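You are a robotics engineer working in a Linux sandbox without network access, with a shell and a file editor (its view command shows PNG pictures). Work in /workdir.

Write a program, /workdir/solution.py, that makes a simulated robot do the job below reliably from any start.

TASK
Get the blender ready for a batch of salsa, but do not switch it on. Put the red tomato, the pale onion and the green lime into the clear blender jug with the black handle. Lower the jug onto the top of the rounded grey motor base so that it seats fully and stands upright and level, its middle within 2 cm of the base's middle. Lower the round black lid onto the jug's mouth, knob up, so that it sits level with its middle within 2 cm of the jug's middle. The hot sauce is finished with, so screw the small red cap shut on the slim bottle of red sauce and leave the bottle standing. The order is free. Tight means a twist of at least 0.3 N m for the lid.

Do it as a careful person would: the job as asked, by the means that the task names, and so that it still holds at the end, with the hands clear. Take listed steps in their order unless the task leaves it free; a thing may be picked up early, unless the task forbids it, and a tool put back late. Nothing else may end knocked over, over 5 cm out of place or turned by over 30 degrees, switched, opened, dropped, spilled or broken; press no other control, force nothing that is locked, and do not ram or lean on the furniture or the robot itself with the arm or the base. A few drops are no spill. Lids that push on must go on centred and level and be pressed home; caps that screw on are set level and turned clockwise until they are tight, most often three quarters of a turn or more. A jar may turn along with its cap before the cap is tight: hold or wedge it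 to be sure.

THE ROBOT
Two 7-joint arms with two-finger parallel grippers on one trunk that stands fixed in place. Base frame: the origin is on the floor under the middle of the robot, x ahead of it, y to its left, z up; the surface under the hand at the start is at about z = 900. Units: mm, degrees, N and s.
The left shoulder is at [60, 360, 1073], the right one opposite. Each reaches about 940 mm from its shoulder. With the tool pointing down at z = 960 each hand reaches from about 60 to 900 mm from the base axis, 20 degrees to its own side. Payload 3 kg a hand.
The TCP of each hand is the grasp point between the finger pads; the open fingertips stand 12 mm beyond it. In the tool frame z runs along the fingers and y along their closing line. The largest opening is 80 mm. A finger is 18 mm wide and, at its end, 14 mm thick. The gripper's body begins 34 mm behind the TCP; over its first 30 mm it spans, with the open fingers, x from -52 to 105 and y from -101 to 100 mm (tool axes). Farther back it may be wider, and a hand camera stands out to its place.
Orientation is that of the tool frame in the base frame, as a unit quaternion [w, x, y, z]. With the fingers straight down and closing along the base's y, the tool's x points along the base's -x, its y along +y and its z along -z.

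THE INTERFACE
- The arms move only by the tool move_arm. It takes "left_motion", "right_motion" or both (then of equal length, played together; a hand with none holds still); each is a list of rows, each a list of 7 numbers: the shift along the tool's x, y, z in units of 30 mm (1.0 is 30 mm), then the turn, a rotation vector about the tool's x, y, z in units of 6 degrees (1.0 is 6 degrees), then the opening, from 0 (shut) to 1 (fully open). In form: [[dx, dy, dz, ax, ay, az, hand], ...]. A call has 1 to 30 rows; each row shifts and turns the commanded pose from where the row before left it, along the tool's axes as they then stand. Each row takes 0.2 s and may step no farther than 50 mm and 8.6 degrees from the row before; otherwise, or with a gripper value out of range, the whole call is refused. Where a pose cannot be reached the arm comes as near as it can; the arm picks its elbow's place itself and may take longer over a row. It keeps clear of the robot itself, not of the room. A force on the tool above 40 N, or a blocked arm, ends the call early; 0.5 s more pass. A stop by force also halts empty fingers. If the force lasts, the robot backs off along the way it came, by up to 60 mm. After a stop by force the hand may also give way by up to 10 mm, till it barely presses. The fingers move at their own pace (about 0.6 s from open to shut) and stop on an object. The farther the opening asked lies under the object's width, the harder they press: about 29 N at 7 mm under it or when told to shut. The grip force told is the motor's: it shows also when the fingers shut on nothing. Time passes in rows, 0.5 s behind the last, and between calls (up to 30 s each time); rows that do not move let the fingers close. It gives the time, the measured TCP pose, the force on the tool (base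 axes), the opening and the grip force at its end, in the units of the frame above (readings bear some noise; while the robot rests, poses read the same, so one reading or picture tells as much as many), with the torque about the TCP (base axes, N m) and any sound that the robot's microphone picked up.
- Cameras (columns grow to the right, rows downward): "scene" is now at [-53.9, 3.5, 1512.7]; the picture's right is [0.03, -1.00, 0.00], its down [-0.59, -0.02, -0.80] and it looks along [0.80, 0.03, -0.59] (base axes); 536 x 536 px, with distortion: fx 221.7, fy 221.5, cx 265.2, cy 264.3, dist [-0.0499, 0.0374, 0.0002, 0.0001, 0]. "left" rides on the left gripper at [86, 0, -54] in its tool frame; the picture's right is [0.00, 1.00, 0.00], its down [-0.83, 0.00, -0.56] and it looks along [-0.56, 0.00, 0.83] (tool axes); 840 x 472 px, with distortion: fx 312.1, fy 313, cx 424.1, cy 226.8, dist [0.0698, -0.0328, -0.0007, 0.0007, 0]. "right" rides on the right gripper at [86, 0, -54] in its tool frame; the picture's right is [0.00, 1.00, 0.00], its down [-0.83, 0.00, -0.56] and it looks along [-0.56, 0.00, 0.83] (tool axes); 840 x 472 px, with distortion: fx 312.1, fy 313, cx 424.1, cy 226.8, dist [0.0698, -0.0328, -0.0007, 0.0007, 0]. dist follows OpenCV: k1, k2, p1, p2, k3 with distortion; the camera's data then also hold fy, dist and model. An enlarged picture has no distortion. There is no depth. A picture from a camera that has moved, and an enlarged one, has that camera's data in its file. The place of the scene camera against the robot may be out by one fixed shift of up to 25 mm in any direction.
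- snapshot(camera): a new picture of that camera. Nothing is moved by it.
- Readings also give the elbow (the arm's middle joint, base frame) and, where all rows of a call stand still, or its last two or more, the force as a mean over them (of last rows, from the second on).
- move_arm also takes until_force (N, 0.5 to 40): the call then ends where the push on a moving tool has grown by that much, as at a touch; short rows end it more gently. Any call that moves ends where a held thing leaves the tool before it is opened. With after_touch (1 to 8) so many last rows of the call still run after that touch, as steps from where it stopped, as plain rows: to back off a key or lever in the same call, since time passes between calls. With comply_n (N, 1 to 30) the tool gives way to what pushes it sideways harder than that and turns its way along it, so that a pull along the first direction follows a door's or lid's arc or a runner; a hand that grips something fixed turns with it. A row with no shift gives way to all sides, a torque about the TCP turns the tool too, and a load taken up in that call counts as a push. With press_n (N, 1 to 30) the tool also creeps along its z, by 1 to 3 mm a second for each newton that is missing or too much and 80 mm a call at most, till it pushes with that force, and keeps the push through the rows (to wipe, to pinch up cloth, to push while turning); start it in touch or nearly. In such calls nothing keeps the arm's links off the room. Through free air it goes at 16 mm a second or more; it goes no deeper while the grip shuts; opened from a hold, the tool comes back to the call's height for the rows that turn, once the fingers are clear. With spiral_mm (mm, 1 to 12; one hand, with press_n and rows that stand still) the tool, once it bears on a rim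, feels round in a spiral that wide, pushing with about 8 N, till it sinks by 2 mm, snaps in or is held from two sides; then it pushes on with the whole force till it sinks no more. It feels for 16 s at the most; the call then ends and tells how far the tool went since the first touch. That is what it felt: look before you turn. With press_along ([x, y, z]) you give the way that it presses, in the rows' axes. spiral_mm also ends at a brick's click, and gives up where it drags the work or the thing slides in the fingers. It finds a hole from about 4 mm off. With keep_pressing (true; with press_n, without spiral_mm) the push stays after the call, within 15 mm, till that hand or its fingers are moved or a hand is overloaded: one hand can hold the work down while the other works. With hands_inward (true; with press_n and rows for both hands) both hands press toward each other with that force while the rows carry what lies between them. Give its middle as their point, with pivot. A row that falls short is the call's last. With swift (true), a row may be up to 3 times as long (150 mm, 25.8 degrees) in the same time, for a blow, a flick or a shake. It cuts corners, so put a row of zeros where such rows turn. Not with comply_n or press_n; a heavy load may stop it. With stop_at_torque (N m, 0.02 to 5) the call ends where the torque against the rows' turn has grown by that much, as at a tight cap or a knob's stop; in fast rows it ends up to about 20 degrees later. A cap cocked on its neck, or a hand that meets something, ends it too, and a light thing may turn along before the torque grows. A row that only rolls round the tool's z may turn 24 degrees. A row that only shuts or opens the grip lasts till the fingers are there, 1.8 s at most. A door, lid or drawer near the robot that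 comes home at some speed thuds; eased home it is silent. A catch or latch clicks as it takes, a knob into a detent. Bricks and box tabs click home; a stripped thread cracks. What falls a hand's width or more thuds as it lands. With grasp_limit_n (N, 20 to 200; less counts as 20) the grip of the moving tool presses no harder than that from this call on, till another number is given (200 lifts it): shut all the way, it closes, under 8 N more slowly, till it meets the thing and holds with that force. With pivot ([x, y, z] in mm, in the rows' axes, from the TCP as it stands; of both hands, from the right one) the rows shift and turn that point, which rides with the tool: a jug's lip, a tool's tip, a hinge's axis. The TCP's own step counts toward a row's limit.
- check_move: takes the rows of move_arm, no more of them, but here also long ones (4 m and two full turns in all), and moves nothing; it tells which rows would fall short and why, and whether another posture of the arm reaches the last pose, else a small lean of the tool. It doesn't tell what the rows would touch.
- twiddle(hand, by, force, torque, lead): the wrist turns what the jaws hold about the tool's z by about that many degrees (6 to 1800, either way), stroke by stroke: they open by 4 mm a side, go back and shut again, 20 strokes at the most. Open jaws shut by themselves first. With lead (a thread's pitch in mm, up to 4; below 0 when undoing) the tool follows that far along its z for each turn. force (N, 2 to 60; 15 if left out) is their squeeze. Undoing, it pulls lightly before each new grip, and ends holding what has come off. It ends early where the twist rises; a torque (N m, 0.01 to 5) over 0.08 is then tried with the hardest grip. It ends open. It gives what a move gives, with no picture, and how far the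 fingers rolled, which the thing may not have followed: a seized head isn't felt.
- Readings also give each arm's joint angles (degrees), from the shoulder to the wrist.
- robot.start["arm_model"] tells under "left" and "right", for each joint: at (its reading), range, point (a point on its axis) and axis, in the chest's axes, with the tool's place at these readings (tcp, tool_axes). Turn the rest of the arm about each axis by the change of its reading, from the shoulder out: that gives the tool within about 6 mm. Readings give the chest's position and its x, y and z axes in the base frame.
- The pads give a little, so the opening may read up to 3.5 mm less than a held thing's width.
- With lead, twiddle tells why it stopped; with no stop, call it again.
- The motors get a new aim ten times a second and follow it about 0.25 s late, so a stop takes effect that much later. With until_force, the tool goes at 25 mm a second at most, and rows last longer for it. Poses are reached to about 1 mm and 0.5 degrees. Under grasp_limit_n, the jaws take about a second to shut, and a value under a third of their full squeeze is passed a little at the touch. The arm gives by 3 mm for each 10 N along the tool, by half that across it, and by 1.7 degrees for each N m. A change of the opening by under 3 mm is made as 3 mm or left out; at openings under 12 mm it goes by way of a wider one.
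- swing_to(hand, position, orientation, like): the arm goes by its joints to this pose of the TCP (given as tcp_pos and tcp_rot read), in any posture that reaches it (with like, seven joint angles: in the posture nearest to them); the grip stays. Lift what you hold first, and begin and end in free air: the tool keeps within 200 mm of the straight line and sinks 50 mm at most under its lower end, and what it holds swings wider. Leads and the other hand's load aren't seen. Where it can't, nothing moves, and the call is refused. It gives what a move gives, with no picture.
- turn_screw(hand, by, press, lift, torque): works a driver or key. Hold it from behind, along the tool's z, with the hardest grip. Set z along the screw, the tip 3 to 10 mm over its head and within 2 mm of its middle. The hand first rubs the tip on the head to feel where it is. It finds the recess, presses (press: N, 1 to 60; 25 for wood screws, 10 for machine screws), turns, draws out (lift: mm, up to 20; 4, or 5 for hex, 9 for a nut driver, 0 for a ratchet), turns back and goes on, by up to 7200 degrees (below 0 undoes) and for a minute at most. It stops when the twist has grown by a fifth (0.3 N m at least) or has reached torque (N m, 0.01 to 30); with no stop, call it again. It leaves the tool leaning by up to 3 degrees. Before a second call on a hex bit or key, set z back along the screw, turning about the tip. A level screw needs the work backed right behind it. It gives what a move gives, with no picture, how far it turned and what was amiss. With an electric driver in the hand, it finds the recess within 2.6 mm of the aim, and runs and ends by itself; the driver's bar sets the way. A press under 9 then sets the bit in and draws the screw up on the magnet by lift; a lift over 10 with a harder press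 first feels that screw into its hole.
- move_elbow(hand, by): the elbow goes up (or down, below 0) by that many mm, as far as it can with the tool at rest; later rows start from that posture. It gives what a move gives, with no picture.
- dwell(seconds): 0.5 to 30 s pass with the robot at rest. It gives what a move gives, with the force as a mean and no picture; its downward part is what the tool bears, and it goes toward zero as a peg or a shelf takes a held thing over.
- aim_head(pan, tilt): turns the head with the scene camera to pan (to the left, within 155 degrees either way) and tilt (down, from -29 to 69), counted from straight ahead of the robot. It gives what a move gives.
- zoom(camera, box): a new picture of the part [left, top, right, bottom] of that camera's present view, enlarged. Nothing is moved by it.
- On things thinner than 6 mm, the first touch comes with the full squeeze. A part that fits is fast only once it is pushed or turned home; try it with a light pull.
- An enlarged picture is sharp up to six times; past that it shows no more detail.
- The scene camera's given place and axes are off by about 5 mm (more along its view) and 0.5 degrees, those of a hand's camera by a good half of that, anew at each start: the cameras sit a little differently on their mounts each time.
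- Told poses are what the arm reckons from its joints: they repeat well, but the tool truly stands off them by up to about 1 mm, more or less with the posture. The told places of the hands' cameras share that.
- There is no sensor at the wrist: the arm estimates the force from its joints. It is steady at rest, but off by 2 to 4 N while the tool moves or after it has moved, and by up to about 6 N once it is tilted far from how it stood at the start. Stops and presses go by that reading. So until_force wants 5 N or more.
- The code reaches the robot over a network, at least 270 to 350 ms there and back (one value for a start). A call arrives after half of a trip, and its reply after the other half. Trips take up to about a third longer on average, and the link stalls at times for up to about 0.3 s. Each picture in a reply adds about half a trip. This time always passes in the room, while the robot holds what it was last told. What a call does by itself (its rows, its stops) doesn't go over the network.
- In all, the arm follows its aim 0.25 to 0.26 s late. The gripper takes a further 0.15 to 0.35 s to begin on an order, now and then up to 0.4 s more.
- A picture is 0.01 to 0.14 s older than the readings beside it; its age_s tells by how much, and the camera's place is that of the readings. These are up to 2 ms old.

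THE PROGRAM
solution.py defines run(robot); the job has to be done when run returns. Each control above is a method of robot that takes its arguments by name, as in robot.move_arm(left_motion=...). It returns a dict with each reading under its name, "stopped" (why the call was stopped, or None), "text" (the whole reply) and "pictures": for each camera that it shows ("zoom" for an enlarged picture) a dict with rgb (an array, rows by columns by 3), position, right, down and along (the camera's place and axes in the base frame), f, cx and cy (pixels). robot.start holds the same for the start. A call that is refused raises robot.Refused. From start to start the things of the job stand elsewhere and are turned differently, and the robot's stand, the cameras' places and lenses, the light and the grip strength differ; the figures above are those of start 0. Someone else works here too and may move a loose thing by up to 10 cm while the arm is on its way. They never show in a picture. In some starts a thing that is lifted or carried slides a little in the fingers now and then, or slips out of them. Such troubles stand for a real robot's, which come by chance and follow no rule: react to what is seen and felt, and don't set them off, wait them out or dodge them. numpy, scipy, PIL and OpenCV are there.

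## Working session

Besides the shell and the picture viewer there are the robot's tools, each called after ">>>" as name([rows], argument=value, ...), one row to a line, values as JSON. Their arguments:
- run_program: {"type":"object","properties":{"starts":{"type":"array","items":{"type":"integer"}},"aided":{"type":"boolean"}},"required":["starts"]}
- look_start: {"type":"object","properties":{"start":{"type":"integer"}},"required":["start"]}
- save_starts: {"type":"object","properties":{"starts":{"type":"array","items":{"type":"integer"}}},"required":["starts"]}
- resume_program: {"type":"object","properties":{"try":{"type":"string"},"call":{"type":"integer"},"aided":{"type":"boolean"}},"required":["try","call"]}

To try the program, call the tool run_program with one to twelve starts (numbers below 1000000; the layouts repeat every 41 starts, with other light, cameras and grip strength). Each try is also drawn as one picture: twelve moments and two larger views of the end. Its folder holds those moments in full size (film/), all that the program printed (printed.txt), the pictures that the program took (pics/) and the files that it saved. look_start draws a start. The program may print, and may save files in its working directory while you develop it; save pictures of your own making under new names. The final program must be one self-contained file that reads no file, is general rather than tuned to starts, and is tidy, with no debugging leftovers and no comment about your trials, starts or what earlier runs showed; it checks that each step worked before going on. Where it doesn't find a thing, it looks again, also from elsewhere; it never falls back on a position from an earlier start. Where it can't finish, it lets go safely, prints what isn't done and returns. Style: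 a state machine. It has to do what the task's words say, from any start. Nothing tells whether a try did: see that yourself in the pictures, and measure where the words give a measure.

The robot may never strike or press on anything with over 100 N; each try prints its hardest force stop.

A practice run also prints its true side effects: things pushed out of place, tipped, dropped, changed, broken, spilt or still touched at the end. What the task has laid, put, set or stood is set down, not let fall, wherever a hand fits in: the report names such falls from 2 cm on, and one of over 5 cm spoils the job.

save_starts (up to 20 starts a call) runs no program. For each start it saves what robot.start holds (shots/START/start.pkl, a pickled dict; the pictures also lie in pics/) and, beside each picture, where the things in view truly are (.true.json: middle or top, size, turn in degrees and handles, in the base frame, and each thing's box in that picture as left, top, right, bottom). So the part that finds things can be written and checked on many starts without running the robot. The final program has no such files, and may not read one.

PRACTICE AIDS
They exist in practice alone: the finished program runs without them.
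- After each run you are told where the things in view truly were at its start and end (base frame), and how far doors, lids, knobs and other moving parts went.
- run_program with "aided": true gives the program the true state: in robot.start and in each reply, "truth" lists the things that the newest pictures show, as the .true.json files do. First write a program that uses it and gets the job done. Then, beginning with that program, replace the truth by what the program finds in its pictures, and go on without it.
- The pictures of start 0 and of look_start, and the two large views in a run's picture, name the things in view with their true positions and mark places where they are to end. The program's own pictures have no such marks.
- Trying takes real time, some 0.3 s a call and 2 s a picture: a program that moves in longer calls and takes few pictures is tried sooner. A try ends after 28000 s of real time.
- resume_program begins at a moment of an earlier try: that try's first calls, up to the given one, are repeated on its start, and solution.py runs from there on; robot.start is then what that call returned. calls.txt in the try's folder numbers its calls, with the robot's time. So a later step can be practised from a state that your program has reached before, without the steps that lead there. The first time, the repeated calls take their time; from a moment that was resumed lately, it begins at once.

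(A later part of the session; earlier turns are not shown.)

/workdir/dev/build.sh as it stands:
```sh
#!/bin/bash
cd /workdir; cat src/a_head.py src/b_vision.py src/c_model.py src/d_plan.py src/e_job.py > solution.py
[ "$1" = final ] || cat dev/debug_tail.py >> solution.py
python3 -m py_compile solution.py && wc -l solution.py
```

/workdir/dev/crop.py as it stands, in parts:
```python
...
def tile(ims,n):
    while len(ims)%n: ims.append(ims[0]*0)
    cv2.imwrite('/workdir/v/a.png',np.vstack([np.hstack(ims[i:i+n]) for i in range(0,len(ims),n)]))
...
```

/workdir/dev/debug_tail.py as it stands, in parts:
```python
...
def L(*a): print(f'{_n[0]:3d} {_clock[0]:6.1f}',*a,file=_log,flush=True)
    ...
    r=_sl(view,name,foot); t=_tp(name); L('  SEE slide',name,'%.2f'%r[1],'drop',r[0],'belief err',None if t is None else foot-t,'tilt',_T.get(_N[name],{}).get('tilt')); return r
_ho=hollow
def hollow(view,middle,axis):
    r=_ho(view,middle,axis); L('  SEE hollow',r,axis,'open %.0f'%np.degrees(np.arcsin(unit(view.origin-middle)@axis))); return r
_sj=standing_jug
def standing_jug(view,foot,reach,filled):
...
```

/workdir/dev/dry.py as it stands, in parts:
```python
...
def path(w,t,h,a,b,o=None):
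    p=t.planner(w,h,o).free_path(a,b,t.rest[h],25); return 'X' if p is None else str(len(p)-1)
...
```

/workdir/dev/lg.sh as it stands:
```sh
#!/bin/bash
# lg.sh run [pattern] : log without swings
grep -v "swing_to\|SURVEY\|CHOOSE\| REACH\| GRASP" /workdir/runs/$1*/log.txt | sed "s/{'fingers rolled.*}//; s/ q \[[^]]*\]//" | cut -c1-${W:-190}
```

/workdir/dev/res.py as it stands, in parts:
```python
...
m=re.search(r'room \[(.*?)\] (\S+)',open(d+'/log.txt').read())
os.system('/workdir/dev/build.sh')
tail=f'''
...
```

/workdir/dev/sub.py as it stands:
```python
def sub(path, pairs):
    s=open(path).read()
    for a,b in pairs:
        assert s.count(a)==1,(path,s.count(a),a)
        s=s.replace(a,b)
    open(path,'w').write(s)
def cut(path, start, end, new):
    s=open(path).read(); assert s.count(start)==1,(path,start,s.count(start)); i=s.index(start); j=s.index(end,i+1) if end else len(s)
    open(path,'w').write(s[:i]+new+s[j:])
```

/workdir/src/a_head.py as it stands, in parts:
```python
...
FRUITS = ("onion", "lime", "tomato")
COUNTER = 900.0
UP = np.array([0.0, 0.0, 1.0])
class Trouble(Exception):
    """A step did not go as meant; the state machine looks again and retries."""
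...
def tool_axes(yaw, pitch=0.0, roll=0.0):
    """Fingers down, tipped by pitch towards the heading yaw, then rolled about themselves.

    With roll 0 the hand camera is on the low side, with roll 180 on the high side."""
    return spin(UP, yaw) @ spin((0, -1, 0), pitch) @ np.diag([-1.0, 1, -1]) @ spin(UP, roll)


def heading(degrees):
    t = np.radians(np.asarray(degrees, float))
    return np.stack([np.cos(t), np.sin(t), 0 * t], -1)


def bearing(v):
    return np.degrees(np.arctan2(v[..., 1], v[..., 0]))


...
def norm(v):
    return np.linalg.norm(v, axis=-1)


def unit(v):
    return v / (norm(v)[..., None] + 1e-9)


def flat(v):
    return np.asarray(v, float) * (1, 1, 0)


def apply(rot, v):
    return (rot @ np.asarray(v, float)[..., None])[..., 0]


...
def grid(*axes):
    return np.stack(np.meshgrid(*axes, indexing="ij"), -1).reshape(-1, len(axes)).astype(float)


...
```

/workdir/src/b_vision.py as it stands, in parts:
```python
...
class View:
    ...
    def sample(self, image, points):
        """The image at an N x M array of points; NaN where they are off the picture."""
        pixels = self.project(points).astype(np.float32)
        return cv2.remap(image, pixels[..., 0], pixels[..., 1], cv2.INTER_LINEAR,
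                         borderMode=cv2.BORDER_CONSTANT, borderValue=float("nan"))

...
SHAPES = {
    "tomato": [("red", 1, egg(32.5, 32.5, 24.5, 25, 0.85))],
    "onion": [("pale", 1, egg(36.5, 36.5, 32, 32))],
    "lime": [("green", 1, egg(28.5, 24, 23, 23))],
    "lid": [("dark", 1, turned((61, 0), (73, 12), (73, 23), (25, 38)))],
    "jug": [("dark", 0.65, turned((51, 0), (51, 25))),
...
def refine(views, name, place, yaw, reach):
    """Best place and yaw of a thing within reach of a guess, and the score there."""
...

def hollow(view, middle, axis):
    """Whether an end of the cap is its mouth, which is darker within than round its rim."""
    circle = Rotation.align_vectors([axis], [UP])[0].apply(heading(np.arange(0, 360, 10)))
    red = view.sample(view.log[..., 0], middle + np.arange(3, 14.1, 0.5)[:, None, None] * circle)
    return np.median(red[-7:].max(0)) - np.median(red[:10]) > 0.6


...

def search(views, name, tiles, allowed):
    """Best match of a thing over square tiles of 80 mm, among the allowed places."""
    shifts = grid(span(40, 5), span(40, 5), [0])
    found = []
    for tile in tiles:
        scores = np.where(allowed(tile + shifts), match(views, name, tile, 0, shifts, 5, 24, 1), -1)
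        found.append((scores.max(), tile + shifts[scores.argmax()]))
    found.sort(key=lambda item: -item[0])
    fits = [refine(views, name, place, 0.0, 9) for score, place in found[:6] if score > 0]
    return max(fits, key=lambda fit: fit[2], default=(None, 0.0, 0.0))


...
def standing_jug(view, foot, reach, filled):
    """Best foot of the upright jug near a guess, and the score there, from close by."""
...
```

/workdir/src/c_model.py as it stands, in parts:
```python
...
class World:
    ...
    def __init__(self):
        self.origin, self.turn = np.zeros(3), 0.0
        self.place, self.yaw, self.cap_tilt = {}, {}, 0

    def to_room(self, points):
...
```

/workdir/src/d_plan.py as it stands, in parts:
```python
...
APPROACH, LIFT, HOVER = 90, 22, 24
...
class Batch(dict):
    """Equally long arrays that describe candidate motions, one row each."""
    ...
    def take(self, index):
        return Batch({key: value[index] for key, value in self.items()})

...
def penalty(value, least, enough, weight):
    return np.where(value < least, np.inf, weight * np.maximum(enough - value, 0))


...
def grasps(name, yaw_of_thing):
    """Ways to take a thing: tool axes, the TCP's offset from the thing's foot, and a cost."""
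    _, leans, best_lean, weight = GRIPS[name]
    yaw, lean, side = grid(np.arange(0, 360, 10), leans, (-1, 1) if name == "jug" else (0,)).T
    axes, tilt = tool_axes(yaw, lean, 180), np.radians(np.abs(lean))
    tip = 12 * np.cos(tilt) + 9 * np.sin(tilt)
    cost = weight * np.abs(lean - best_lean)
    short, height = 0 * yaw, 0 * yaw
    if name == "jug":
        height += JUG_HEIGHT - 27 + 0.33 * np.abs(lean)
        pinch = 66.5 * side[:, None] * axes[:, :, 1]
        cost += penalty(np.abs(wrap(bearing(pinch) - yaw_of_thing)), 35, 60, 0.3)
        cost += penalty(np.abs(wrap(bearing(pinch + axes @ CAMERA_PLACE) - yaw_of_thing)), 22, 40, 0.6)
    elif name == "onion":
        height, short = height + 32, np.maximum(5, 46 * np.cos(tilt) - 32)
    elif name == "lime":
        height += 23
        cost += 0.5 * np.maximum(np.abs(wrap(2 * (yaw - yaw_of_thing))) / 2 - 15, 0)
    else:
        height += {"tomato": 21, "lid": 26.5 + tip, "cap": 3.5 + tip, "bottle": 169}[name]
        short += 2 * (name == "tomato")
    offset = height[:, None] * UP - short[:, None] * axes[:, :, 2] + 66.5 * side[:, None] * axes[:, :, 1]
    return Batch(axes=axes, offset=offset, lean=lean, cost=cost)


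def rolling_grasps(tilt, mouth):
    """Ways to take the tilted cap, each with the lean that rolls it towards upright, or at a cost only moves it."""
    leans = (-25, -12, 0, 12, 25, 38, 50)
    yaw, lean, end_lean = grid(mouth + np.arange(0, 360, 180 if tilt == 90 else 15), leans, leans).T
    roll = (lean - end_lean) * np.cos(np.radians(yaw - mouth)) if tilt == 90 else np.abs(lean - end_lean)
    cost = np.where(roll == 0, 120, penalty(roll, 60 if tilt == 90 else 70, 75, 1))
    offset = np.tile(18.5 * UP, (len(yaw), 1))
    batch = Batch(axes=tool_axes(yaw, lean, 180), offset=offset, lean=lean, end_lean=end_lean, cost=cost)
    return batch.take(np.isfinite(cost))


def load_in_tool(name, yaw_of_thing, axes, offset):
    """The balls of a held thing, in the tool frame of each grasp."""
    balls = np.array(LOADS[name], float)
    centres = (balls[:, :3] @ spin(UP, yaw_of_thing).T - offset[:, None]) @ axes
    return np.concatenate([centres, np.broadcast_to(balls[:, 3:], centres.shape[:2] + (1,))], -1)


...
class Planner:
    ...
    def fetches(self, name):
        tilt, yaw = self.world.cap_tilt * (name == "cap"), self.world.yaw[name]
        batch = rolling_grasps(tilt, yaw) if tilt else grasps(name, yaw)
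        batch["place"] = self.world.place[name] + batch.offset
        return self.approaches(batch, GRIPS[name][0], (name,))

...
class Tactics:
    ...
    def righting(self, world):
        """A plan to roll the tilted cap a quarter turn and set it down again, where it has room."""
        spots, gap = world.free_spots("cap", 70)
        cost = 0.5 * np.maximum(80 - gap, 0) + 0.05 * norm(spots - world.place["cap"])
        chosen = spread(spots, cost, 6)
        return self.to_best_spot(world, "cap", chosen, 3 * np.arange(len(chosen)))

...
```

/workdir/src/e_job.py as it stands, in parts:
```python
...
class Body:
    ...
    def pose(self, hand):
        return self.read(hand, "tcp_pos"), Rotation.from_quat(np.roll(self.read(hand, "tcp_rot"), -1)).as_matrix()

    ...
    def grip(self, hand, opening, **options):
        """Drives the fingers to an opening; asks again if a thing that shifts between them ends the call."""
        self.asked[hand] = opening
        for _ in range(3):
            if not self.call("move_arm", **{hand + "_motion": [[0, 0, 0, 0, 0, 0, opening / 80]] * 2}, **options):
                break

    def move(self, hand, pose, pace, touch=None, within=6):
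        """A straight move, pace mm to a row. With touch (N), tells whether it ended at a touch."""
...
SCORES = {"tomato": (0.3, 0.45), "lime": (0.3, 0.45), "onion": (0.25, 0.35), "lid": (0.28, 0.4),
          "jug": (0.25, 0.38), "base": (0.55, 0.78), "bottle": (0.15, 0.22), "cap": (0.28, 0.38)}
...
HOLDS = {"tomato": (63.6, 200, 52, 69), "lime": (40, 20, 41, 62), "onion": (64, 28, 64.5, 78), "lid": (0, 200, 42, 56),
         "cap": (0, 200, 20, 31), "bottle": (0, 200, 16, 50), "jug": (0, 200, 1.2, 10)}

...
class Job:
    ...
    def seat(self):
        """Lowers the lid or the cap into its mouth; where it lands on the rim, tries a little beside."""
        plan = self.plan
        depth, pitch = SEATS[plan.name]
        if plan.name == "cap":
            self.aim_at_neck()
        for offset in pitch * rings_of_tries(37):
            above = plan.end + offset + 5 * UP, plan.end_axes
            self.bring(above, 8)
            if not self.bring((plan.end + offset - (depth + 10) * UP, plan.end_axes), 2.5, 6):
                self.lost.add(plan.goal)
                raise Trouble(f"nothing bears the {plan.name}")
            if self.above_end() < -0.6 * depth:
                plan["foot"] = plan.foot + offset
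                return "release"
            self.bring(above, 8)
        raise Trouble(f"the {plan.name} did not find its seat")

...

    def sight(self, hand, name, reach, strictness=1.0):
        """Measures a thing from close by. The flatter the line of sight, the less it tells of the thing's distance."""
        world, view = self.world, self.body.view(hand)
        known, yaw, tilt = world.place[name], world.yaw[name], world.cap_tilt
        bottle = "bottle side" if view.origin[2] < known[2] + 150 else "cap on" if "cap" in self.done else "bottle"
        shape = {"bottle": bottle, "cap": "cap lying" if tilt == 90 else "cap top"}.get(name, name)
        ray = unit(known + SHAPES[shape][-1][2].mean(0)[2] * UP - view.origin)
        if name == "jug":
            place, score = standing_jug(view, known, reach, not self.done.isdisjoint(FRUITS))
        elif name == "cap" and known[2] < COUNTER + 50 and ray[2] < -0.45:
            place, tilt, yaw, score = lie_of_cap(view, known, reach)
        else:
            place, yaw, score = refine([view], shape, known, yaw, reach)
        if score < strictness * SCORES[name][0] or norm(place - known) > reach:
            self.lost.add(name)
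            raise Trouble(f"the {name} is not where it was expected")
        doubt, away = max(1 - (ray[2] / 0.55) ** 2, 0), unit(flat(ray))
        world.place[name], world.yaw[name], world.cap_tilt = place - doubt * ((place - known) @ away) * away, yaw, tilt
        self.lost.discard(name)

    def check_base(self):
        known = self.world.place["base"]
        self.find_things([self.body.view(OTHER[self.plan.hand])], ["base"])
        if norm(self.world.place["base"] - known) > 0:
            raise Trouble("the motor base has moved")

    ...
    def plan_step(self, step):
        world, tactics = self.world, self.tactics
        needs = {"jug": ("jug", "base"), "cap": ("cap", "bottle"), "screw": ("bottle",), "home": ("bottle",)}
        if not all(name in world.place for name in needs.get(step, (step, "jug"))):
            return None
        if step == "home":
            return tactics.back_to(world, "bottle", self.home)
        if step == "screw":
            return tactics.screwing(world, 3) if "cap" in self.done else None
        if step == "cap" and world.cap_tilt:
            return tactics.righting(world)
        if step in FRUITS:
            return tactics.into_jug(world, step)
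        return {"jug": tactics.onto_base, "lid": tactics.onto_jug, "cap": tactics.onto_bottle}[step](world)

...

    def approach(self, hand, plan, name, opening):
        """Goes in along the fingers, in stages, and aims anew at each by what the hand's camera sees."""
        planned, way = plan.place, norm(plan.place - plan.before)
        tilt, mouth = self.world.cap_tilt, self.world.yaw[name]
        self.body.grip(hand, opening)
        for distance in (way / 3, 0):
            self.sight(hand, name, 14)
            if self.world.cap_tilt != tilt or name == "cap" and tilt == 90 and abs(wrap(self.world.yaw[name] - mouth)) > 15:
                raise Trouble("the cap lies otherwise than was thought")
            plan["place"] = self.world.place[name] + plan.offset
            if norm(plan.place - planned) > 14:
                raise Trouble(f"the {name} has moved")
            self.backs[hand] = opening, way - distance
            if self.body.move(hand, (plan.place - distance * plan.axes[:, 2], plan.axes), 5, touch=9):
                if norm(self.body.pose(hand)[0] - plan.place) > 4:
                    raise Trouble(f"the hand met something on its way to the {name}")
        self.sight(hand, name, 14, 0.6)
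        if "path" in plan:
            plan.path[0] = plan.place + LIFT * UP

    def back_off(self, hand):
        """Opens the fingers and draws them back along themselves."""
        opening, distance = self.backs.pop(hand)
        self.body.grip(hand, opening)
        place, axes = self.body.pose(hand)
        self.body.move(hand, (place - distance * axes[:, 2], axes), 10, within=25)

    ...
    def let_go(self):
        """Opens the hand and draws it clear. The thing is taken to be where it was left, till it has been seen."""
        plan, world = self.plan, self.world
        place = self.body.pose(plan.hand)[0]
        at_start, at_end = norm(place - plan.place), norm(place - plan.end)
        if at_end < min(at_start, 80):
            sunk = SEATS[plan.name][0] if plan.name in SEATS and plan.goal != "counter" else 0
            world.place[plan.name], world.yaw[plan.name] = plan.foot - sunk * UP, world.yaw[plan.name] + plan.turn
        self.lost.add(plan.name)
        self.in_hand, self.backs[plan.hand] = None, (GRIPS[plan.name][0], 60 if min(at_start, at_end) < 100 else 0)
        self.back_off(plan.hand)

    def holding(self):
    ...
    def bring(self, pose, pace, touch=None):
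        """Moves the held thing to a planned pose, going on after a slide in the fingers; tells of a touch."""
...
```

```bash
cd /workdir && W=175 dev/lg.sh 043 | grep -v "CONF\|FOUND\|RECOVER" | head -150
```

```text
  2  416.4   SEARCH cap 2 0.70 [333.8 190.  900. ] true None
  2  416.4 PLAN jug cap -> bottle right cost 29 lean -25.0 place [333.8 190.  918.2] end [ 367.   109.  1101.2] cpu 5
  6  432.2     move_arm right [346.8 225.7 999.7] op 51.5 gf 0.0 F [-0.3  0.6 -0.7]    
  7  432.2   SEE cap top 0.74 at [334.9 189.3 900. ] moved [ 1.  -0.8  0. ] err [-0.1 -1.7  0. ] tilt 180
  7  432.2   SEE cap lying 0.59 at [337.2 196.1 900. ] moved [2.3 6.8 0. ] err [2.2 5.1 0. ] tilt 180
  7  432.2   SEE hollow True [0. 0. 1.] open 34
  7  432.2 TROUBLE reach the cap lies otherwise than was thought
 10  440.3     move_arm right [ 310.2 -329.7 1400.4] op 79.5 gf 0.1 F [-0.3 -0.7 -1.5]    
 12  440.3 PLAN jug cap -> counter right cost 49 lean 50.0 place [334.9 189.3 918.5] end [412.3 276.3 918.5] cpu 3
 23  455.7 TROUBLE reach no free way for the right arm
 27  460.4 PLAN jug cap -> counter right cost 44 lean 50.0 place [334.9 189.3 918.5] end [412.3 276.3 918.5] cpu 3
 36  472.9 TROUBLE reach no free way for the right arm
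 41  480.9 PLAN jug cap -> counter right cost 47 lean -25.0 place [334.9 189.3 918.5] end [412.3 276.3 918.5] cpu 3
 45  494.4     move_arm right [ 296.7  189.2 1000.3] op 51.5 gf 0.1 F [-0.9 -0.8  0.4]    
 46  494.4   SEE cap top 0.84 at [336.4 191.1 900. ] moved [1.6 1.8 0. ] err [1.4 0.1 0. ] tilt 180
 46  494.4   SEE cap lying 0.75 at [329.1 191.6 900. ] moved [-7.3  0.5  0. ] err [-5.9  0.6  0. ] tilt 180
 46  494.4   SEE hollow True [0. 0. 1.] open 33
 47  498.6     move_arm right [323.5 190.  945.5] op 51.5 gf 0.0 F [-0.2 -0.3  0.9]    
 48  498.6   SEE cap top 0.84 at [335.9 191.1 900. ] moved [-0.5  0.   0. ] err [0.9 0.1 0. ] tilt 180
 49  501.2     move_arm right [336.4 191.1 918.2] op 51.5 gf 0.1 F [-1.7 -1.1  0.5]    
 50  501.2   SEE cap top 0.79 at [334.4 191.3 900. ] moved [-1.8  0.3  0. ] err [-0.6  0.3  0. ] tilt 180
 51  503.7     move_arm right [336.4 191.  918.1] op 26.4 gf 38.0 F [-1.7 -1.4  0.5]    
 51  503.7 CARRY
 52  505.2     move_arm right [336.1 191.  940.2] op 26.4 gf 38.7 F [ 0.1 -1.9 -0.5]    
 53  508.0     move_arm right [ 285.    91.7 1091.7] op 26.4 gf 38.0 F [ 0.3 -0.5  0.1]    
 54  514.9     move_arm right [ 413.1  275.2 1094.2] op 26.4 gf 37.9 F [-1.1 -1.2  0.8]    
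 55  517.4     move_arm right [412.5 276.4 942.1] op 26.4 gf 37.7 F [ 0.6 -1.2  0.9]    
 55  517.4 LOWER
 56  520.3     move_arm right [412.7 276.5 916.8] op 26.4 gf 38.1 F [ 0.3 -0.8  1.4]  stopped in row 10 (right hand): the force on the tool changed by as much as was asked; th
 56  520.3 RELEASE
 57  522.0     move_arm right [412.7 276.5 916.7] op 52.5 gf 0.1 F [ 0.1 -0.6  0. ]    
 58  524.2     move_arm right [367.2 282.5 955.2] op 52.5 gf 0.1 F [ 1.2 -1.3  0.4]    
 59  524.2   SEE cap top 0.78 at [417.5 276.3 900. ] moved [5.2 0.  0. ] err [ 1.5 -0.7  4. ] tilt 90
 59  524.2   SEE cap lying 0.84 at [417.2 276.3 900. ] moved [-0.3  0.   0. ] err [ 1.2 -0.7  4. ] tilt 90
 59  524.2   SEE hollow False [-1.   0.1  0. ] open 10
 64  536.0     move_arm right [ 310.  -329.7 1400.4] op 80.0 gf 0.1 F [-0.1  1.2 -0.3]    
 66  536.0 PLAN jug cap -> counter right cost 28 lean -25.0 place [417.2 276.3 918.5] end [412.3 276.3 918.5] cpu 3
 70  549.2     move_arm right [ 379.7  281.6 1000.2] op 52.0 gf 0.2 F [ 0.  -1.   0.6]    
 71  549.2   SEE cap top 0.76 at [425.2 275.8 900. ] moved [ 8.  -0.5  0. ] err [ 9.2 -1.2  4. ] tilt 90
 71  549.2   SEE cap lying 0.71 at [417.2 277.3 900. ] moved [-8.   1.5  0. ] err [1.2 0.3 4. ] tilt 90
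 71  549.2   SEE hollow False [0. 0. 1.] open 33
 71  549.2 TROUBLE reach the cap lies otherwise than was thought
 75  558.5     move_arm right [ 310.5 -330.  1400. ] op 80.0 gf 0.1 F [-0.2  1.4 -0.2]    
 77  558.5 PLAN jug cap -> bottle left cost 26 lean 12.0 place [425.2 275.8 917.1] end [ 367.   109.  1100.1] cpu 6
 80  572.4     move_arm left [ 428.6  257.8 1005.2] op 52.0 gf 0.0 F [-1.4 -0.7  0.8]    
 81  572.4   SEE cap top 0.52 at [413.  276.6 900. ] moved [-12.2   0.8   0. ] err [-3.  -0.4  4. ] tilt 90
 81  572.4   SEE cap lying 0.83 at [415.  277.8 900. ] moved [2.  1.2 0. ] err [-1.   0.8  4. ] tilt 90
 81  572.4   SEE hollow False [-1.   0.1  0. ] open -1
 81  572.4 TROUBLE reach the cap lies otherwise than was thought
 84  578.7     move_arm left [ 310.1  330.2 1400.2] op 80.0 gf 0.1 F [0.1 0.2 0.8]    
 86  578.7 PLAN jug cap -> counter right cost 21 lean -25.0 place [415.  277.8 918.5] end [472.2 255.9 918.5] cpu 3
 89  590.0     move_arm right [377.9 283.2 999.9] op 52.0 gf 0.1 F [0.1 0.5 0.1]    
 90  590.0   SEE cap top 0.76 at [425.1 275.9 900. ] moved [10.1 -1.8  0. ] err [ 9.1 -1.1  4. ] tilt 90
 90  590.0   SEE cap lying 0.72 at [417.  277.6 900. ] moved [-8.2  1.7  0. ] err [1.  0.6 4. ] tilt 90
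 90  590.0   SEE hollow False [0. 0. 1.] open 32
 90  590.0 TROUBLE reach the cap lies otherwise than was thought
 93  597.5     move_arm right [ 310.1 -330.3 1399.9] op 80.0 gf 0.1 F [-0.1  0.4 -0.6]    
 95  597.5 PLAN jug cap -> bottle left cost 26 lean 12.0 place [425.1 275.9 917.1] end [ 367.   109.  1100.1] cpu 5
 97  608.6     move_arm left [ 434.2  259.7 1005.3] op 52.0 gf 0.0 F [-0.5 -1.1 -0.5]    
 98  608.6   SEE cap top 0.62 at [414.2 276.5 900. ] moved [-10.9   0.5   0. ] err [-1.8 -0.5  4. ] tilt 90
 98  608.6   SEE cap lying 0.83 at [414.7 277.5 900. ] moved [0.5 1.  0. ] err [-1.3  0.5  4. ] tilt 90
 98  608.6   SEE hollow False [-1.   0.1  0. ] open 5
 98  608.6 TROUBLE reach the cap lies otherwise than was thought
100  613.5     move_arm left [ 310.1  330.2 1399.7] op 80.0 gf 0.1 F [-1.   0.6  1.2]    
102  613.5 PLAN jug cap -> counter right cost 22 lean -25.0 place [414.7 277.5 918.5] end [412.3 276.3 918.5] cpu 2
105  624.9     move_arm right [ 377.1  282.6 1000.2] op 52.0 gf 0.0 F [-0.1 -0.4  0.2]    
106  624.9   SEE cap top 0.75 at [425.1 275.9 900. ] moved [10.4 -1.6  0. ] err [ 9.1 -1.1  4. ] tilt 90
106  624.9   SEE cap lying 0.71 at [416.6 277.1 900. ] moved [-8.5  1.2  0. ] err [0.6 0.1 4. ] tilt 90
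106  624.9   SEE hollow False [0. 0. 1.] open 32
106  624.9 TROUBLE reach the cap lies otherwise than was thought
110  634.9     move_arm right [ 309.9 -329.9 1400. ] op 80.0 gf 0.1 F [-1.4  0.5 -0.8]    
112  634.9 PLAN jug cap -> bottle right cost 25 lean 0.0 place [425.1 275.9 915.5] end [ 367.   109.  1098.5] cpu 6
116  651.3     move_arm right [ 424.9  275.5 1005.7] op 52.0 gf 0.1 F [ 0.1  1.5 -0.4]    
117  651.3   SEE cap top 0.69 at [416.  278.5 900. ] moved [-9.1  2.6  0. ] err [0.  1.5 4. ] tilt 90
117  651.3   SEE cap lying 0.82 at [415.2 276.8 900. ] moved [-0.8 -1.7  0. ] err [-0.8 -0.2  4. ] tilt 90
117  651.3   SEE hollow False [-1.   0.2  0. ] open 9
117  651.3 TROUBLE reach the cap lies otherwise than was thought
121  661.2     move_arm right [ 309.8 -330.4 1399.9] op 80.0 gf 0.1 F [-0.4  1.6 -1.7]    
131  661.2 PLAN jug bottle -> home right cost 7 lean -12.0 place [ 367.  109. 1069.] end [ 491.  -26. 1069.] cpu 4
133  679.0     move_arm right [ 357.3   92.8 1157.4] op 56.0 gf 0.1 F [ 0.6 -1.  -0.3]    
134  679.0   SEE bottle 0.48 at [366.7 108.  900. ] moved [-0.3 -1.   0. ] err [-1.3 -1.   0. ] tilt 0
135  683.1     move_arm right [ 362.6  102.4 1098.2] op 56.0 gf 0.1 F [-0.4  0.8  1.4]    
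136  683.1   SEE bottle 0.50 at [367.3 108.  900. ] moved [0.5 0.  0. ] err [-0.7 -1.   0. ] tilt 0
137  686.0     move_arm right [ 367.6  108.2 1069.2] op 56.0 gf 0.1 F [-0.7  0.2  0. ]    
138  686.0   SEE bottle 0.53 at [366.7 107.4 900. ] moved [-0.5 -0.5  0. ] err [-1.3 -1.6  0. ] tilt 0
139  688.3     move_arm right [ 367.8  107.8 1069.3] op 21.8 gf 37.6 F [ 0.3  0.9 -0.3]    
139  688.3 CARRY
140  689.7     move_arm right [ 367.5  108.2 1089.9] op 21.3 gf 37.7 F [-0.3  0.5 -3.2]    
141  689.7   SEE slide neck 0.54 drop 17.5 belief err [ 0.6 -0.  15.9] tilt 0
141  689.7 TROUBLE carry the bottle has slid to the tips of the fingers
142  691.8     move_arm right [ 367.2  108.5 1085. ] op 21.3 gf 38.0 F [-0.6  0.2  5.1]    
143  694.2     move_arm right [ 367.1  108.5 1085. ] op 56.3 gf 0.1 F [ 0.4  1.  -0.1]    
144  696.5     move_arm right [ 360.9   97.3 1141.3] op 56.3 gf 0.1 F [-0.6  0.3 -0.4]    
147  701.9     move_arm right [ 310.  -330.3 1399.8] op 80.0 gf 0.0 F [ 0.5  1.1 -1.2]    
149  701.9 PLAN jug bottle -> home left cost 5 lean -12.0 place [ 367.1  106.5 1069. ] end [ 491.  -26. 1069.] cpu 3
151  711.3     move_arm left [ 353.2  118.6 1157.1] op 56.0 gf 0.1 F [-0.8  0.   1.3]    
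152  711.3   SEE bottle 0.39 at [364.3 108.6 900. ] moved [-2.9  2.1  0. ] err [-2.7  0.6  0. ] tilt 0
153  715.2     move_arm left [ 359.3  113.1 1098.7] op 56.0 gf 0.0 F [ 0.6 -0.2  1.5]    
154  715.2   SEE bottle 0.42 at [364.3 108.6 900. ] moved [0. 0. 0.] err [-2.7  0.6  0. ] tilt 0
155  718.1     move_arm left [ 364.2  108.  1069.9] op 56.0 gf 0.1 F [-1.8 -0.5 -0.6]    
156  718.1   SEE bottle 0.45 at [364.  108.8 900. ] moved [-0.3  0.3  0. ] err [-3.   0.8  0. ] tilt 0
157  720.7     move_arm left [ 364.3  108.4 1070. ] op 21.6 gf 38.2 F [-1.7 -0.3  0. ]    
157  720.7 CARRY
158  722.1     move_arm left [ 364.   108.6 1090.5] op 21.6 gf 38.0 F [-0.8 -0.1 -2.4]    
159  722.1   SEE slide neck 0.50 drop 1.0 belief err [-2.1  1.5  0.5] tilt 0
160  723.8     move_arm left [ 367.2  106.4 1093. ] op 21.6 gf 37.5 F [-1.2  0.1 -2.6]    
161  723.8   SEE slide neck 0.50 drop 0.5 belief err [-2.2  1.5  1. ] tilt 0
162  726.5     move_arm left [ 349.5  100.7 1093.1] op 21.6 gf 38.6 F [ 0.1  0.2 -0.6]    
163  726.5   SEE slide neck 0.50 drop 2.0 belief err [-1.3  0.4  1.1] tilt 1
164  730.0     move_arm left [ 491.5  -26.3 1093.3] op 21.3 gf 37.8 F [-2.5  0.9 -1. ]    
165  730.0   SEE slide neck 0.47 drop 1.5 belief err [-1.8  0.7  2.3] tilt 0
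165  730.0 LOWER
166  730.0   SEE slide neck 0.46 drop 1.0 belief err [-1.8  0.7  1.3] tilt 0
167  734.3     move_arm left [ 490.9  -26.8 1070. ] op 21.3 gf 38.1 F [-1.3 -0.2  0. ]  stopped in row 10 (left hand): the force on the tool changed by as much as was asked; t
167  734.3 RELEASE
168  736.0     move_arm left [ 491.   -26.8 1070. ] op 56.3 gf 0.0 F [-0.9 -0.2  0.8]    
169  738.0     move_arm left [ 478.6  -22.5 1129.1] op 56.3 gf 0.1 F [-1.1  0.8 -0.5]    
170  738.0   SEE bottle 0.45 at [491.4 -27.9 900. ] moved [ 0.4 -1.9  0. ] err [-1.6  0.1  0. ] tilt 0
173  744.0     move_arm left [ 309.8  330.2 1400.3] op 80.0 gf 0.0 F [-0.4 -1.6  0.5]    
175  744.0 REPORT
```

```bash
cd /workdir && grep REFUSED runs/043*/log.txt | cut -c1-260 | head -4; grep -c REFUSED runs/03[89]*/log.txt | grep -v ":0"; cat > solution.py <<'E'
import numpy as np
from scipy.spatial.transform import Rotation
def run(robot):
    r=robot.move_arm(right_motion=[[0,0,0,0,0,0,52/80]])
    def go(p,n,g,**k):
        nonlocal r
        R=Rotation.from_quat(np.roll(r['right_tcp_rot'],-1)).as_matrix()
        d=(np.array(p)-r['right_tcp_pos'])@R/30/n
        r=robot.move_arm(right_motion=[[*d,0,0,0,g]]*n,**k)
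        t=robot.snapshot(camera='right')
        c=[x for x in t.get('truth',[]) if x['name']=='lid']
        print(r['clock'],r['right_tcp_pos'],r['right_opening'],r['right_grip_force'],r['right_ft_force'],r['stopped'],[(x['centre'],x.get('tilt')) for x in c])
    go([650.7,-150.2,916.5],2,52/80)
    go([650.7,-150.2,916.5],3,25.5/80,grasp_limit_n=20)
    g=25.5/80
    go([650.7,-150.7,938],3,g)
    go([466.2,-215.4,1171],16,g)
    for i in range(4):
        go([365.5,109.5,1122],17,g)
        go([466.2,-215.4,1171],17,g)
E
```

```text
 16  451.1 REFUSED swing_to was refused: it found no way there; nothing moved
 17  451.1 REFUSED swing_to was refused: it found no way there; nothing moved
 19  453.2 REFUSED swing_to was refused: it found no way there; nothing moved
 20  453.2 REFUSED swing_to was refused: it found no way there; nothing moved
runs/038_start12/log.txt:1
```

>>> resume_program(try="039_start20", call=160, aided=true)

```text
start 20: the program ran to its end; ended at 411 s after 25 calls; force stops 0; side effects: hot sauce/cap is still touched; picture: runs/044_start20/film.png
truly, at the start (base frame, mm): tomato middle [451.0, -173.0, 925.0], turned 5.0 degrees; blender jug middle [795.0, 233.0, 1003.0], turned -90.0 degrees; onion middle [394.0, 140.0, 939.0], turned 155.0 degrees; lime middle [409.0, 7.0, 923.0], turned 9.0 degrees; blender middle [678.0, -29.0, 975.0], turned -91.0 degrees; blender lid middle [431.0, 319.0, 919.0], turned 87.0 degrees; hot sauce bottle middle [493.0, -27.0, 991.0], turned -23.0 degrees; microwave time dial middle [383.0, 462.0, 1057.0], turned to 0.0 degrees (shut 0.0, open 330.0); blender drive middle [678.0, -29.0, 1046.0], turned to -0.0 degrees (shut 0.0, open 180.0); blender speed dial middle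 [585.0, -28.0, 985.0], turned to 0.0 degrees (shut 0.0, open 120.0)
truly, at the end (base frame, mm): tomato middle [700.0, -50.0, 1163.0], turned 167.0 degrees; blender jug middle [678.0, -58.0, 1153.0], turned -91.0 degrees; onion middle [661.0, -44.0, 1119.0], turned -24.0 degrees; lime middle [708.0, -8.0, 1135.0], turned 152.0 degrees; blender middle [678.0, -29.0, 975.0], turned -91.0 degrees; blender lid middle [679.0, -34.0, 1262.0], turned 75.0 degrees; hot sauce bottle middle [368.0, 109.0, 991.0], turned -22.0 degrees; lid middle [466.0, -216.0, 1161.0], turned -90.0 degrees; blender speed dial middle [585.0, -28.0, 985.0], turned to 0.0 degrees (shut 0.0, open 120.0); blender drive middle [678.0, -29.0, 1046.0], turned to 0.0 degrees (shut 0.0, open 180.0); microwave time dial middle [383.0, 462.0, 1057.0], turned to 0.0 degrees (shut 0.0, open 330.0); tea towel middle [550.0, -528.0, 903.0], its own corners [[372.0, -432.0, 901.0], [374.0, -437.0, 903.0], [381.0, -435.0, 904.0], [386.0, -435.0, 906.0]], 27% lying open
truly, parts that move: microwave time dial turns from 0 (shut) to 330 (open) degrees: 0 at the start, 0 to 0 on the way, 0 at the end; blender drive turns from 0 (shut) to 180 (open) degrees: -0 at the start, -0 to -0 on the way, 0 at the end; blender speed dial turns from 0 (shut) to 120 (open) degrees: 0 at the start, 0 to 0 on the way, 0 at the end; microwave start button slides from 0 (shut) to 2 (open) mm: -0 at the start, -0 to -0 on the way, -0 at the end; microwave stop button slides from 0 (shut) to 2 (open) mm: -0 at the start, -0 to -0 on the way, -0 at the end
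362.6 [650.8, -150.7, 916.7] 51.7 0.1 [-0.7, -0.4, 0.7] None [([650.0, -150.0, 909.0], 0)]
365.8 [650.7, -149.7, 917.0] 26.9 17.5 [-1.1, -0.5, 0.3] None [([651.0, -150.0, 909.0], 0)]
367.8 [650.6, -150.7, 937.7] 26.9 18.1 [-0.3, -1.1, 0.2] None [([651.0, -151.0, 930.0], 0)]
372.3 [464.6, -215.3, 1170.6] 26.9 17.2 [-0.5, 0.6, 0.0] None [([465.0, -216.0, 1163.0], 0)]
377.1 [365.9, 110.2, 1120.5] 26.9 17.4 [-0.8, 0.3, 0.3] None [([366.0, 110.0, 1113.0], 0)]
381.9 [464.8, -215.3, 1172.1] 26.9 17.1 [0.8, 0.4, 0.3] None [([465.0, -216.0, 1164.0], 0)]
386.7 [367.3, 109.7, 1121.2] 26.9 17.5 [0.1, -0.7, 0.7] None [([368.0, 109.0, 1113.0], 0)]
391.4 [464.4, -215.4, 1170.4] 26.9 16.9 [-0.2, -0.7, -0.5] None [([464.0, -216.0, 1163.0], 0)]
396.2 [365.2, 110.4, 1120.8] 26.9 17.1 [1.1, 0.6, 0.6] None [([365.0, 110.0, 1113.0], 0)]
401.0 [464.8, -215.4, 1171.7] 26.9 17.4 [-1.0, 0.4, 1.5] None [([465.0, -216.0, 1164.0], 0)]
405.8 [365.3, 109.7, 1121.7] 26.9 17.2 [-0.6, -1.6, 0.6] None [([366.0, 109.0, 1114.0], 0)]
410.6 [466.8, -215.6, 1172.3] 26.7 17.6 [-0.1, 1.6, 0.5] None [([466.0, -216.0, 1161.0], 1)]
```

```bash
cd /workdir && cat > solution.py <<'E'
import numpy as np
from scipy.spatial.transform import Rotation
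def run(robot):
    r=robot.move_arm(right_motion=[[0,0,0,0,0,0,56/80]])
    def go(p,n,g,look=True,**k):
        nonlocal r
        R=Rotation.from_quat(np.roll(r['right_tcp_rot'],-1)).as_matrix()
        d=(np.array(p)-r['right_tcp_pos'])@R/30/n
        r=robot.move_arm(right_motion=[[*d,0,0,0,g]]*n,**k)
        if look:
            t=robot.snapshot(camera='right')
            c=[x for x in t.get('truth',[]) if x['name']=='hot sauce bottle']
            print(r['clock'],r['right_tcp_pos'],r['right_opening'],r['right_grip_force'],r['right_ft_force'],(r['stopped'] or '')[:30],[(x['centre'],x.get('tilt')) for x in c])
    x,y=635,-263
    for z in (1062,1056,1062,1069):
        go([x,y,z],3,56/80,False)
        go([x,y,z],3,0)
        go([x,y,z+22],3,0)
        go([x-54,y-7,z+23],3,0,False)
        go([x-220,y+43,z+24],9,0)
        go([x-54,y-7,z+23],9,0,False)
        go([x,y,z+22],3,0)
        go([x,y,z-5],9,0,False,until_force=7)
        go(r['right_tcp_pos'],3,56/80,False)
E
```

```text
(no output)
```

>>> resume_program(try="039_start28", call=15, aided=true)

```text
start 28: the program ran to its end; ended at 148 s after 53 calls; force stops 0; side effects: none; picture: runs/045_start28/film.png
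truly, at the start (base frame, mm): tomato middle [486.0, -316.0, 925.0], turned -179.0 degrees; blender jug middle [826.0, 39.0, 1003.0], turned -90.0 degrees; onion middle [412.0, 7.0, 939.0], turned -67.0 degrees; lime middle [467.0, -108.0, 923.0], turned 134.0 degrees; blender middle [620.0, -140.0, 975.0], turned -90.0 degrees; blender lid middle [588.0, 80.0, 919.0], turned -102.0 degrees; hot sauce bottle middle [634.0, -261.0, 991.0], turned 177.0 degrees; microwave time dial middle [433.0, 311.0, 1057.0], turned to 0.0 degrees (shut 0.0, open 330.0); blender drive middle [620.0, -140.0, 1046.0], turned to -0.0 degrees (shut 0.0, open 180.0); blender speed dial middle [527.0, -140.0, 985.0], turned to 0.0 degrees (shut 0.0, open 120.0)
truly, at the end (base frame, mm): tomato middle [486.0, -316.0, 925.0], turned -179.0 degrees; blender jug middle [826.0, 39.0, 1003.0], turned -90.0 degrees; onion middle [412.0, 7.0, 939.0], turned -67.0 degrees; lime middle [467.0, -108.0, 923.0], turned 134.0 degrees; blender middle [620.0, -140.0, 975.0], turned -90.0 degrees; blender lid middle [588.0, 80.0, 919.0], turned -102.0 degrees; hot sauce bottle middle [632.0, -261.0, 991.0], turned 175.0 degrees; blender drive middle [620.0, -140.0, 1046.0], turned to -0.0 degrees (shut 0.0, open 180.0); lid middle [700.0, -300.0, 909.0], turned -90.0 degrees; blender speed dial middle [527.0, -140.0, 985.0], turned to 0.0 degrees (shut 0.0, open 120.0); blender cord middle [914.0, -183.0, 927.0]; microwave time dial middle [433.0, 311.0, 1057.0], turned to 0.0 degrees (shut 0.0, open 330.0); blender plug middle [1049.0, -220.0, 1080.0], turned -90.0 degrees; microwave door middle [458.0, 556.0, 1051.0], turned to 0.0 degrees (shut 0.0, open 100.0); tea towel middle [600.0, -678.0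, 903.0], its own corners [[422.0, -582.0, 901.0], [424.0, -587.0, 903.0], [431.0, -585.0, 904.0], [435.0, -585.0, 906.0]], 27% lying open
truly, parts that move: microwave time dial turns from 0 (shut) to 330 (open) degrees: 0 at the start, 0 to 0 on the way, 0 at the end; blender drive turns from 0 (shut) to 180 (open) degrees: -0 at the start, -0 to -0 on the way, -0 at the end; blender speed dial turns from 0 (shut) to 120 (open) degrees: 0 at the start, 0 to 0 on the way, 0 at the end; microwave door turns from 0 (shut) to 100 (open) degrees: 0 at the start, 0 to 0 on the way, 0 at the end
68.8 [635.1, -262.8, 1063.5] 21.3 24.2 [-0.3, 0.5, -0.4]  [([633.0, -262.0, 993.0], 0)]
70.8 [634.8, -263.8, 1083.4] 21.3 24.0 [-0.4, 0.9, -1.5]  [([633.0, -263.0, 992.0], 0)]
75.3 [414.4, -220.7, 1086.4] 20.5 24.5 [0.0, 0.4, -2.5]  [([412.0, -218.0, 992.0], 1)]
79.9 [634.5, -262.7, 1086.5] 21.3 24.3 [-2.0, 0.3, 6.1]  [([632.0, -260.0, 992.0], 1)]
87.3 [635.0, -263.1, 1056.4] 21.3 24.2 [-1.5, 0.4, 2.5]  [([632.0, -260.0, 992.0], 0)]
89.3 [634.3, -263.0, 1077.0] 21.3 23.7 [0.3, 1.0, -3.2]  [([631.0, -259.0, 1012.0], 0)]
93.8 [415.0, -220.6, 1080.3] 21.3 23.6 [-0.6, -0.1, -2.8]  [([412.0, -217.0, 1016.0], 0)]
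98.8 [634.3, -262.3, 1078.2] 21.3 23.8 [-1.9, -0.1, -2.3]  [([631.0, -259.0, 1013.0], 0)]
109.0 [635.2, -262.9, 1062.4] 21.3 24.1 [-0.6, 0.3, -1.3]  [([631.0, -259.0, 993.0], 0)]
111.7 [634.7, -263.8, 1083.6] 21.3 23.7 [-1.3, 1.3, -2.7]  [([631.0, -260.0, 1014.0], 0)]
116.4 [415.3, -220.8, 1086.3] 21.3 24.3 [0.2, -1.0, -2.5]  [([412.0, -217.0, 1017.0], 0)]
121.0 [635.6, -262.7, 1083.9] 21.3 23.8 [-0.9, 0.0, -2.8]  [([632.0, -259.0, 1015.0], 0)]
130.4 [634.7, -263.6, 1069.0] 21.3 24.5 [0.7, 0.5, 0.0]  [([632.0, -261.0, 992.0], 0)]
133.0 [635.5, -263.2, 1091.5] 21.3 23.7 [0.4, 0.8, -2.5]  [([633.0, -260.0, 1015.0], 0)]
137.6 [414.9, -220.0, 1092.9] 21.3 24.4 [-0.1, -0.8, -3.6]  [([412.0, -217.0, 1016.0], 0)]
142.2 [634.9, -262.6, 1091.0] 21.3 24.7 [-0.4, 0.0, -3.0]  [([632.0, -260.0, 1014.0], 0)]
```

```bash
cd /workdir && python3 - <<'E'
import sys; sys.path.insert(0,'/workdir/dev')
from sub import *
cut('src/b_vision.py','def hollow(view','def search(','''def mouth_of_cap(view, middle, axis, believed):
    """Which way along its axis the cap's mouth faces: that end is darker within than round its rim."""
    near = axis * np.sign((view.origin - middle) @ axis)
    end = middle + 9 * near
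    if unit(view.origin - end) @ near < 0.25:
        return axis if axis @ believed >= 0 else -axis
    circle = Rotation.align_vectors([near], [UP])[0].apply(heading(np.arange(0, 360, 10)))
    red = view.sample(view.log[..., 0], end + np.arange(3, 14.1, 0.5)[:, None, None] * circle)
    return near if np.median(red[-7:].max(0)) - np.median(red[:10]) > 0.6 else -near


def lie_of_cap(view, place, mouth, reach):
    """Foot of the loose cap, the way its mouth faces, and the score. A new lie has to fit clearly better."""
    foot, _, score = refine([view], "cap top", place, 0, reach)
    side_foot, yaw, _ = refine([view], "cap lying", place, bearing(mouth), reach)
    side_foot, yaw, side_score = refine([view], "cap lying", side_foot, yaw, 4)
    if side_score > max(score + 0.08, 0.55) if mouth[2] else score < max(side_score + 0.08, 0.55):
        return side_foot, mouth_of_cap(view, side_foot + 13.5 * UP, heading(yaw), mouth), side_score
    return foot, mouth_of_cap(view, foot + 9 * UP, -UP, mouth), score


''')
sub('src/c_model.py',[('''        self.place, self.yaw, self.cap_tilt = {}, {}, 0
''','''        self.place, self.yaw, self.cap_mouth = {}, {}, -UP
''')])
cut('src/d_plan.py','def rolling_grasps(','def load_in_tool','''def rolling_grasps(mouth):
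    """Ways to take a cap that is not upright, with a lean to end in that rolls it over, or at a cost only moves it."""
    yaw, lean, end_lean = grid(bearing(mouth) + np.arange(0, 360, 15), *[(-25, 0, 25, 50)] * 2).T
    axes = tool_axes(yaw, lean, 180)
    gain = mouth[2] - apply(tool_axes(yaw, end_lean, 180), mouth @ axes)[:, 2]
    cost = np.where(lean == end_lean, 120, penalty(gain, 0.7, 0.9, 100))
    batch = Batch(axes=axes, offset=np.tile(18.5 * UP, (len(yaw), 1)), lean=lean, end_lean=end_lean, cost=cost)
    return batch.take(np.isfinite(cost) & (np.abs(axes[:, :, 1] @ mouth) < 0.1))


''')
sub('src/d_plan.py',[
('''        tilt, yaw = self.world.cap_tilt * (name == "cap"), self.world.yaw[name]
        batch = rolling_grasps(tilt, yaw) if tilt else grasps(name, yaw)
''','''        toppled = name == "cap" and self.world.cap_mouth[2] >= 0
        batch = rolling_grasps(self.world.cap_mouth) if toppled else grasps(name, self.world.yaw[name])
'''),
('"bottle": 169}','"bottle": 162}'),
('''roll the tilted cap a quarter''','''roll the toppled cap a quarter'''),
])
cut('src/e_job.py','    def sight(self','    def check_base','''    def sight(self, hand, name, reach, strictness=1.0):
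        """Measures a thing from close by. The flatter the line of sight, the less it tells of the thing's distance."""
        world, view = self.world, self.body.view(hand)
        known, yaw, mouth = world.place[name], world.yaw[name], world.cap_mouth
        bottle = "bottle side" if view.origin[2] < known[2] + 150 else "cap on" if "cap" in self.done else "bottle"
        shape = {"bottle": bottle, "cap": "cap top"}.get(name, name)
        if name == "jug":
            place, score = standing_jug(view, known, reach, not self.done.isdisjoint(FRUITS))
        elif name == "cap" and known[2] < COUNTER + 50:
            place, mouth, score = lie_of_cap(view, known, mouth, reach)
        else:
            place, yaw, score = refine([view], shape, known, yaw, reach)
        if score < strictness * SCORES[name][0] or norm(place - known) > reach:
            self.lost.add(name)
            raise Trouble(f"the {name} is not where it was expected")
        ray = unit(known + SHAPES[shape][-1][2].mean(0)[2] * UP - view.origin)
        doubt, away = max(1 - (ray[2] / 0.55) ** 2, 0), unit(flat(ray))
        world.place[name], world.yaw[name], world.cap_mouth = place - doubt * ((place - known) @ away) * away, yaw, mouth
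        self.lost.discard(name)

''')
cut('src/e_job.py','    def approach(self','    def back_off','''    def approach(self, hand, plan, name, opening):
        """Goes in along the fingers, in stages, and aims anew at each by what the hand's camera sees."""
        planned, way, mouth = plan.place, norm(plan.place - plan.before), self.world.cap_mouth
        self.body.grip(hand, opening)
        for distance in (way / 3, 0, None):
            self.sight(hand, name, 14, 0.6 if distance is None else 1)
            if self.world.cap_mouth @ mouth < 0.96:
                raise Trouble("the cap lies otherwise than was thought")
            if distance is None:
                break
            plan["place"] = self.world.place[name] + plan.offset
            if norm(plan.place - planned) > 14:
                raise Trouble(f"the {name} has moved")
            self.backs[hand] = opening, way - distance
            if self.body.move(hand, (plan.place - distance * plan.axes[:, 2], plan.axes), 5, touch=9):
                if norm(self.body.pose(hand)[0] - plan.place) > 4:
                    raise Trouble(f"the hand met something on its way to the {name}")
        if "path" in plan:
            plan.path[0] = plan.place + LIFT * UP

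''')
sub('src/e_job.py',[
('''step == "cap" and world.cap_tilt:''','''step == "cap" and world.cap_mouth[2] >= 0:'''),
('''world.yaw[plan.name] + plan.turn
''','''world.yaw[plan.name] + plan.turn
            if "end_lean" in plan:
                mouth = plan.end_axes @ plan.axes.T @ world.cap_mouth
                world.cap_mouth = np.sign(mouth[2]) * UP if abs(mouth[2]) > 0.7 else unit(flat(mouth))
'''),
('"cap": (0, 200, 20, 31)','"cap": (24.5, 20, 20, 31)'),
('''            if not self.bring((plan.end + offset - (depth + 10) * UP, plan.end_axes), 2.5, 6):''','''            if not self.bring((plan.end + offset - (depth + 10) * UP, plan.end_axes), 1.5, 6):'''),
])
cut('dev/debug_tail.py','_ho=hollow','_sj=standing_jug','''_lc=lie_of_cap
def lie_of_cap(view,place,mouth,reach):
    r=_lc(view,place,mouth,reach); L('  SEE lie',mouth,'->',r[1]); return r
''')
E
python3 dev/res.py 039_start20 "job.steps=[*BLENDER_STEPS,*SAUCE_STEPS]; job.done=set(BLENDER_STEPS); job.home=np.array([491,-26,900.])
put('base',677,-30); put('jug',679,-33,1050,-91); put('lid',679,-34,1243); put('bottle',367,109); put('cap',389,182)"
```

```text
1707 solution.py
```

>>> resume_program(try="039_start20", call=191, aided=true)

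```text
start 20: the program ran to its end; ended at 858 s after 215 calls; force stops 0; side effects: none; picture: runs/046_start20/film.png
truly, at the start (base frame, mm): tomato middle [451.0, -173.0, 925.0], turned 5.0 degrees; blender jug middle [795.0, 233.0, 1003.0], turned -90.0 degrees; onion middle [394.0, 140.0, 939.0], turned 155.0 degrees; lime middle [409.0, 7.0, 923.0], turned 9.0 degrees; blender middle [678.0, -29.0, 975.0], turned -91.0 degrees; blender lid middle [431.0, 319.0, 919.0], turned 87.0 degrees; hot sauce bottle middle [493.0, -27.0, 991.0], turned -23.0 degrees; microwave time dial middle [383.0, 462.0, 1057.0], turned to 0.0 degrees (shut 0.0, open 330.0); blender drive middle [678.0, -29.0, 1046.0], turned to -0.0 degrees (shut 0.0, open 180.0); blender speed dial middle [585.0, -28.0, 985.0], turned to 0.0 degrees (shut 0.0, open 120.0)
truly, at the end (base frame, mm): tomato middle [700.0, -50.0, 1163.0], turned 167.0 degrees; blender jug middle [678.0, -58.0, 1153.0], turned -91.0 degrees; onion middle [661.0, -44.0, 1119.0], turned -24.0 degrees; lime middle [708.0, -8.0, 1135.0], turned 152.0 degrees; blender middle [678.0, -29.0, 975.0], turned -91.0 degrees; blender lid middle [679.0, -34.0, 1262.0], turned 75.0 degrees; hot sauce bottle middle [492.0, -29.0, 991.0], turned -14.0 degrees; microwave time dial middle [383.0, 462.0, 1057.0], turned to 0.0 degrees (shut 0.0, open 330.0)
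truly, parts that move: microwave time dial turns from 0 (shut) to 330 (open) degrees: 0 at the start, 0 to 0 on the way, 0 at the end; blender drive turns from 0 (shut) to 180 (open) degrees: -0 at the start, -0 to -0 on the way, 0 at the end; blender speed dial turns from 0 (shut) to 120 (open) degrees: 0 at the start, 0 to 0 on the way, 0 at the end; microwave start button slides from 0 (shut) to 2 (open) mm: -0 at the start, -0 to -0 on the way, -0 at the end; microwave stop button slides from 0 (shut) to 2 (open) mm: -0 at the start, -0 to -0 on the way, -0 at the end; right steel cupboard sliding door slides from 0 (shut) to 440 (open) mm: 0 at the start, 0 to 0 on the way, 0 at the end; microwave door turns from 0 (shut) to 100 (open) degrees: 0 at the start, 0 to 0 on the way, 0 at the end; microwave turntable turns from 0 (shut) to 90 (open) degrees: 0 at the start, 0 to 0 on the way, 0 at the end
reach: the cap lies otherwise than was thought
reach: no free way for the right arm
reach: the cap lies otherwise than was thought
The blender is ready and the sauce is shut.
```

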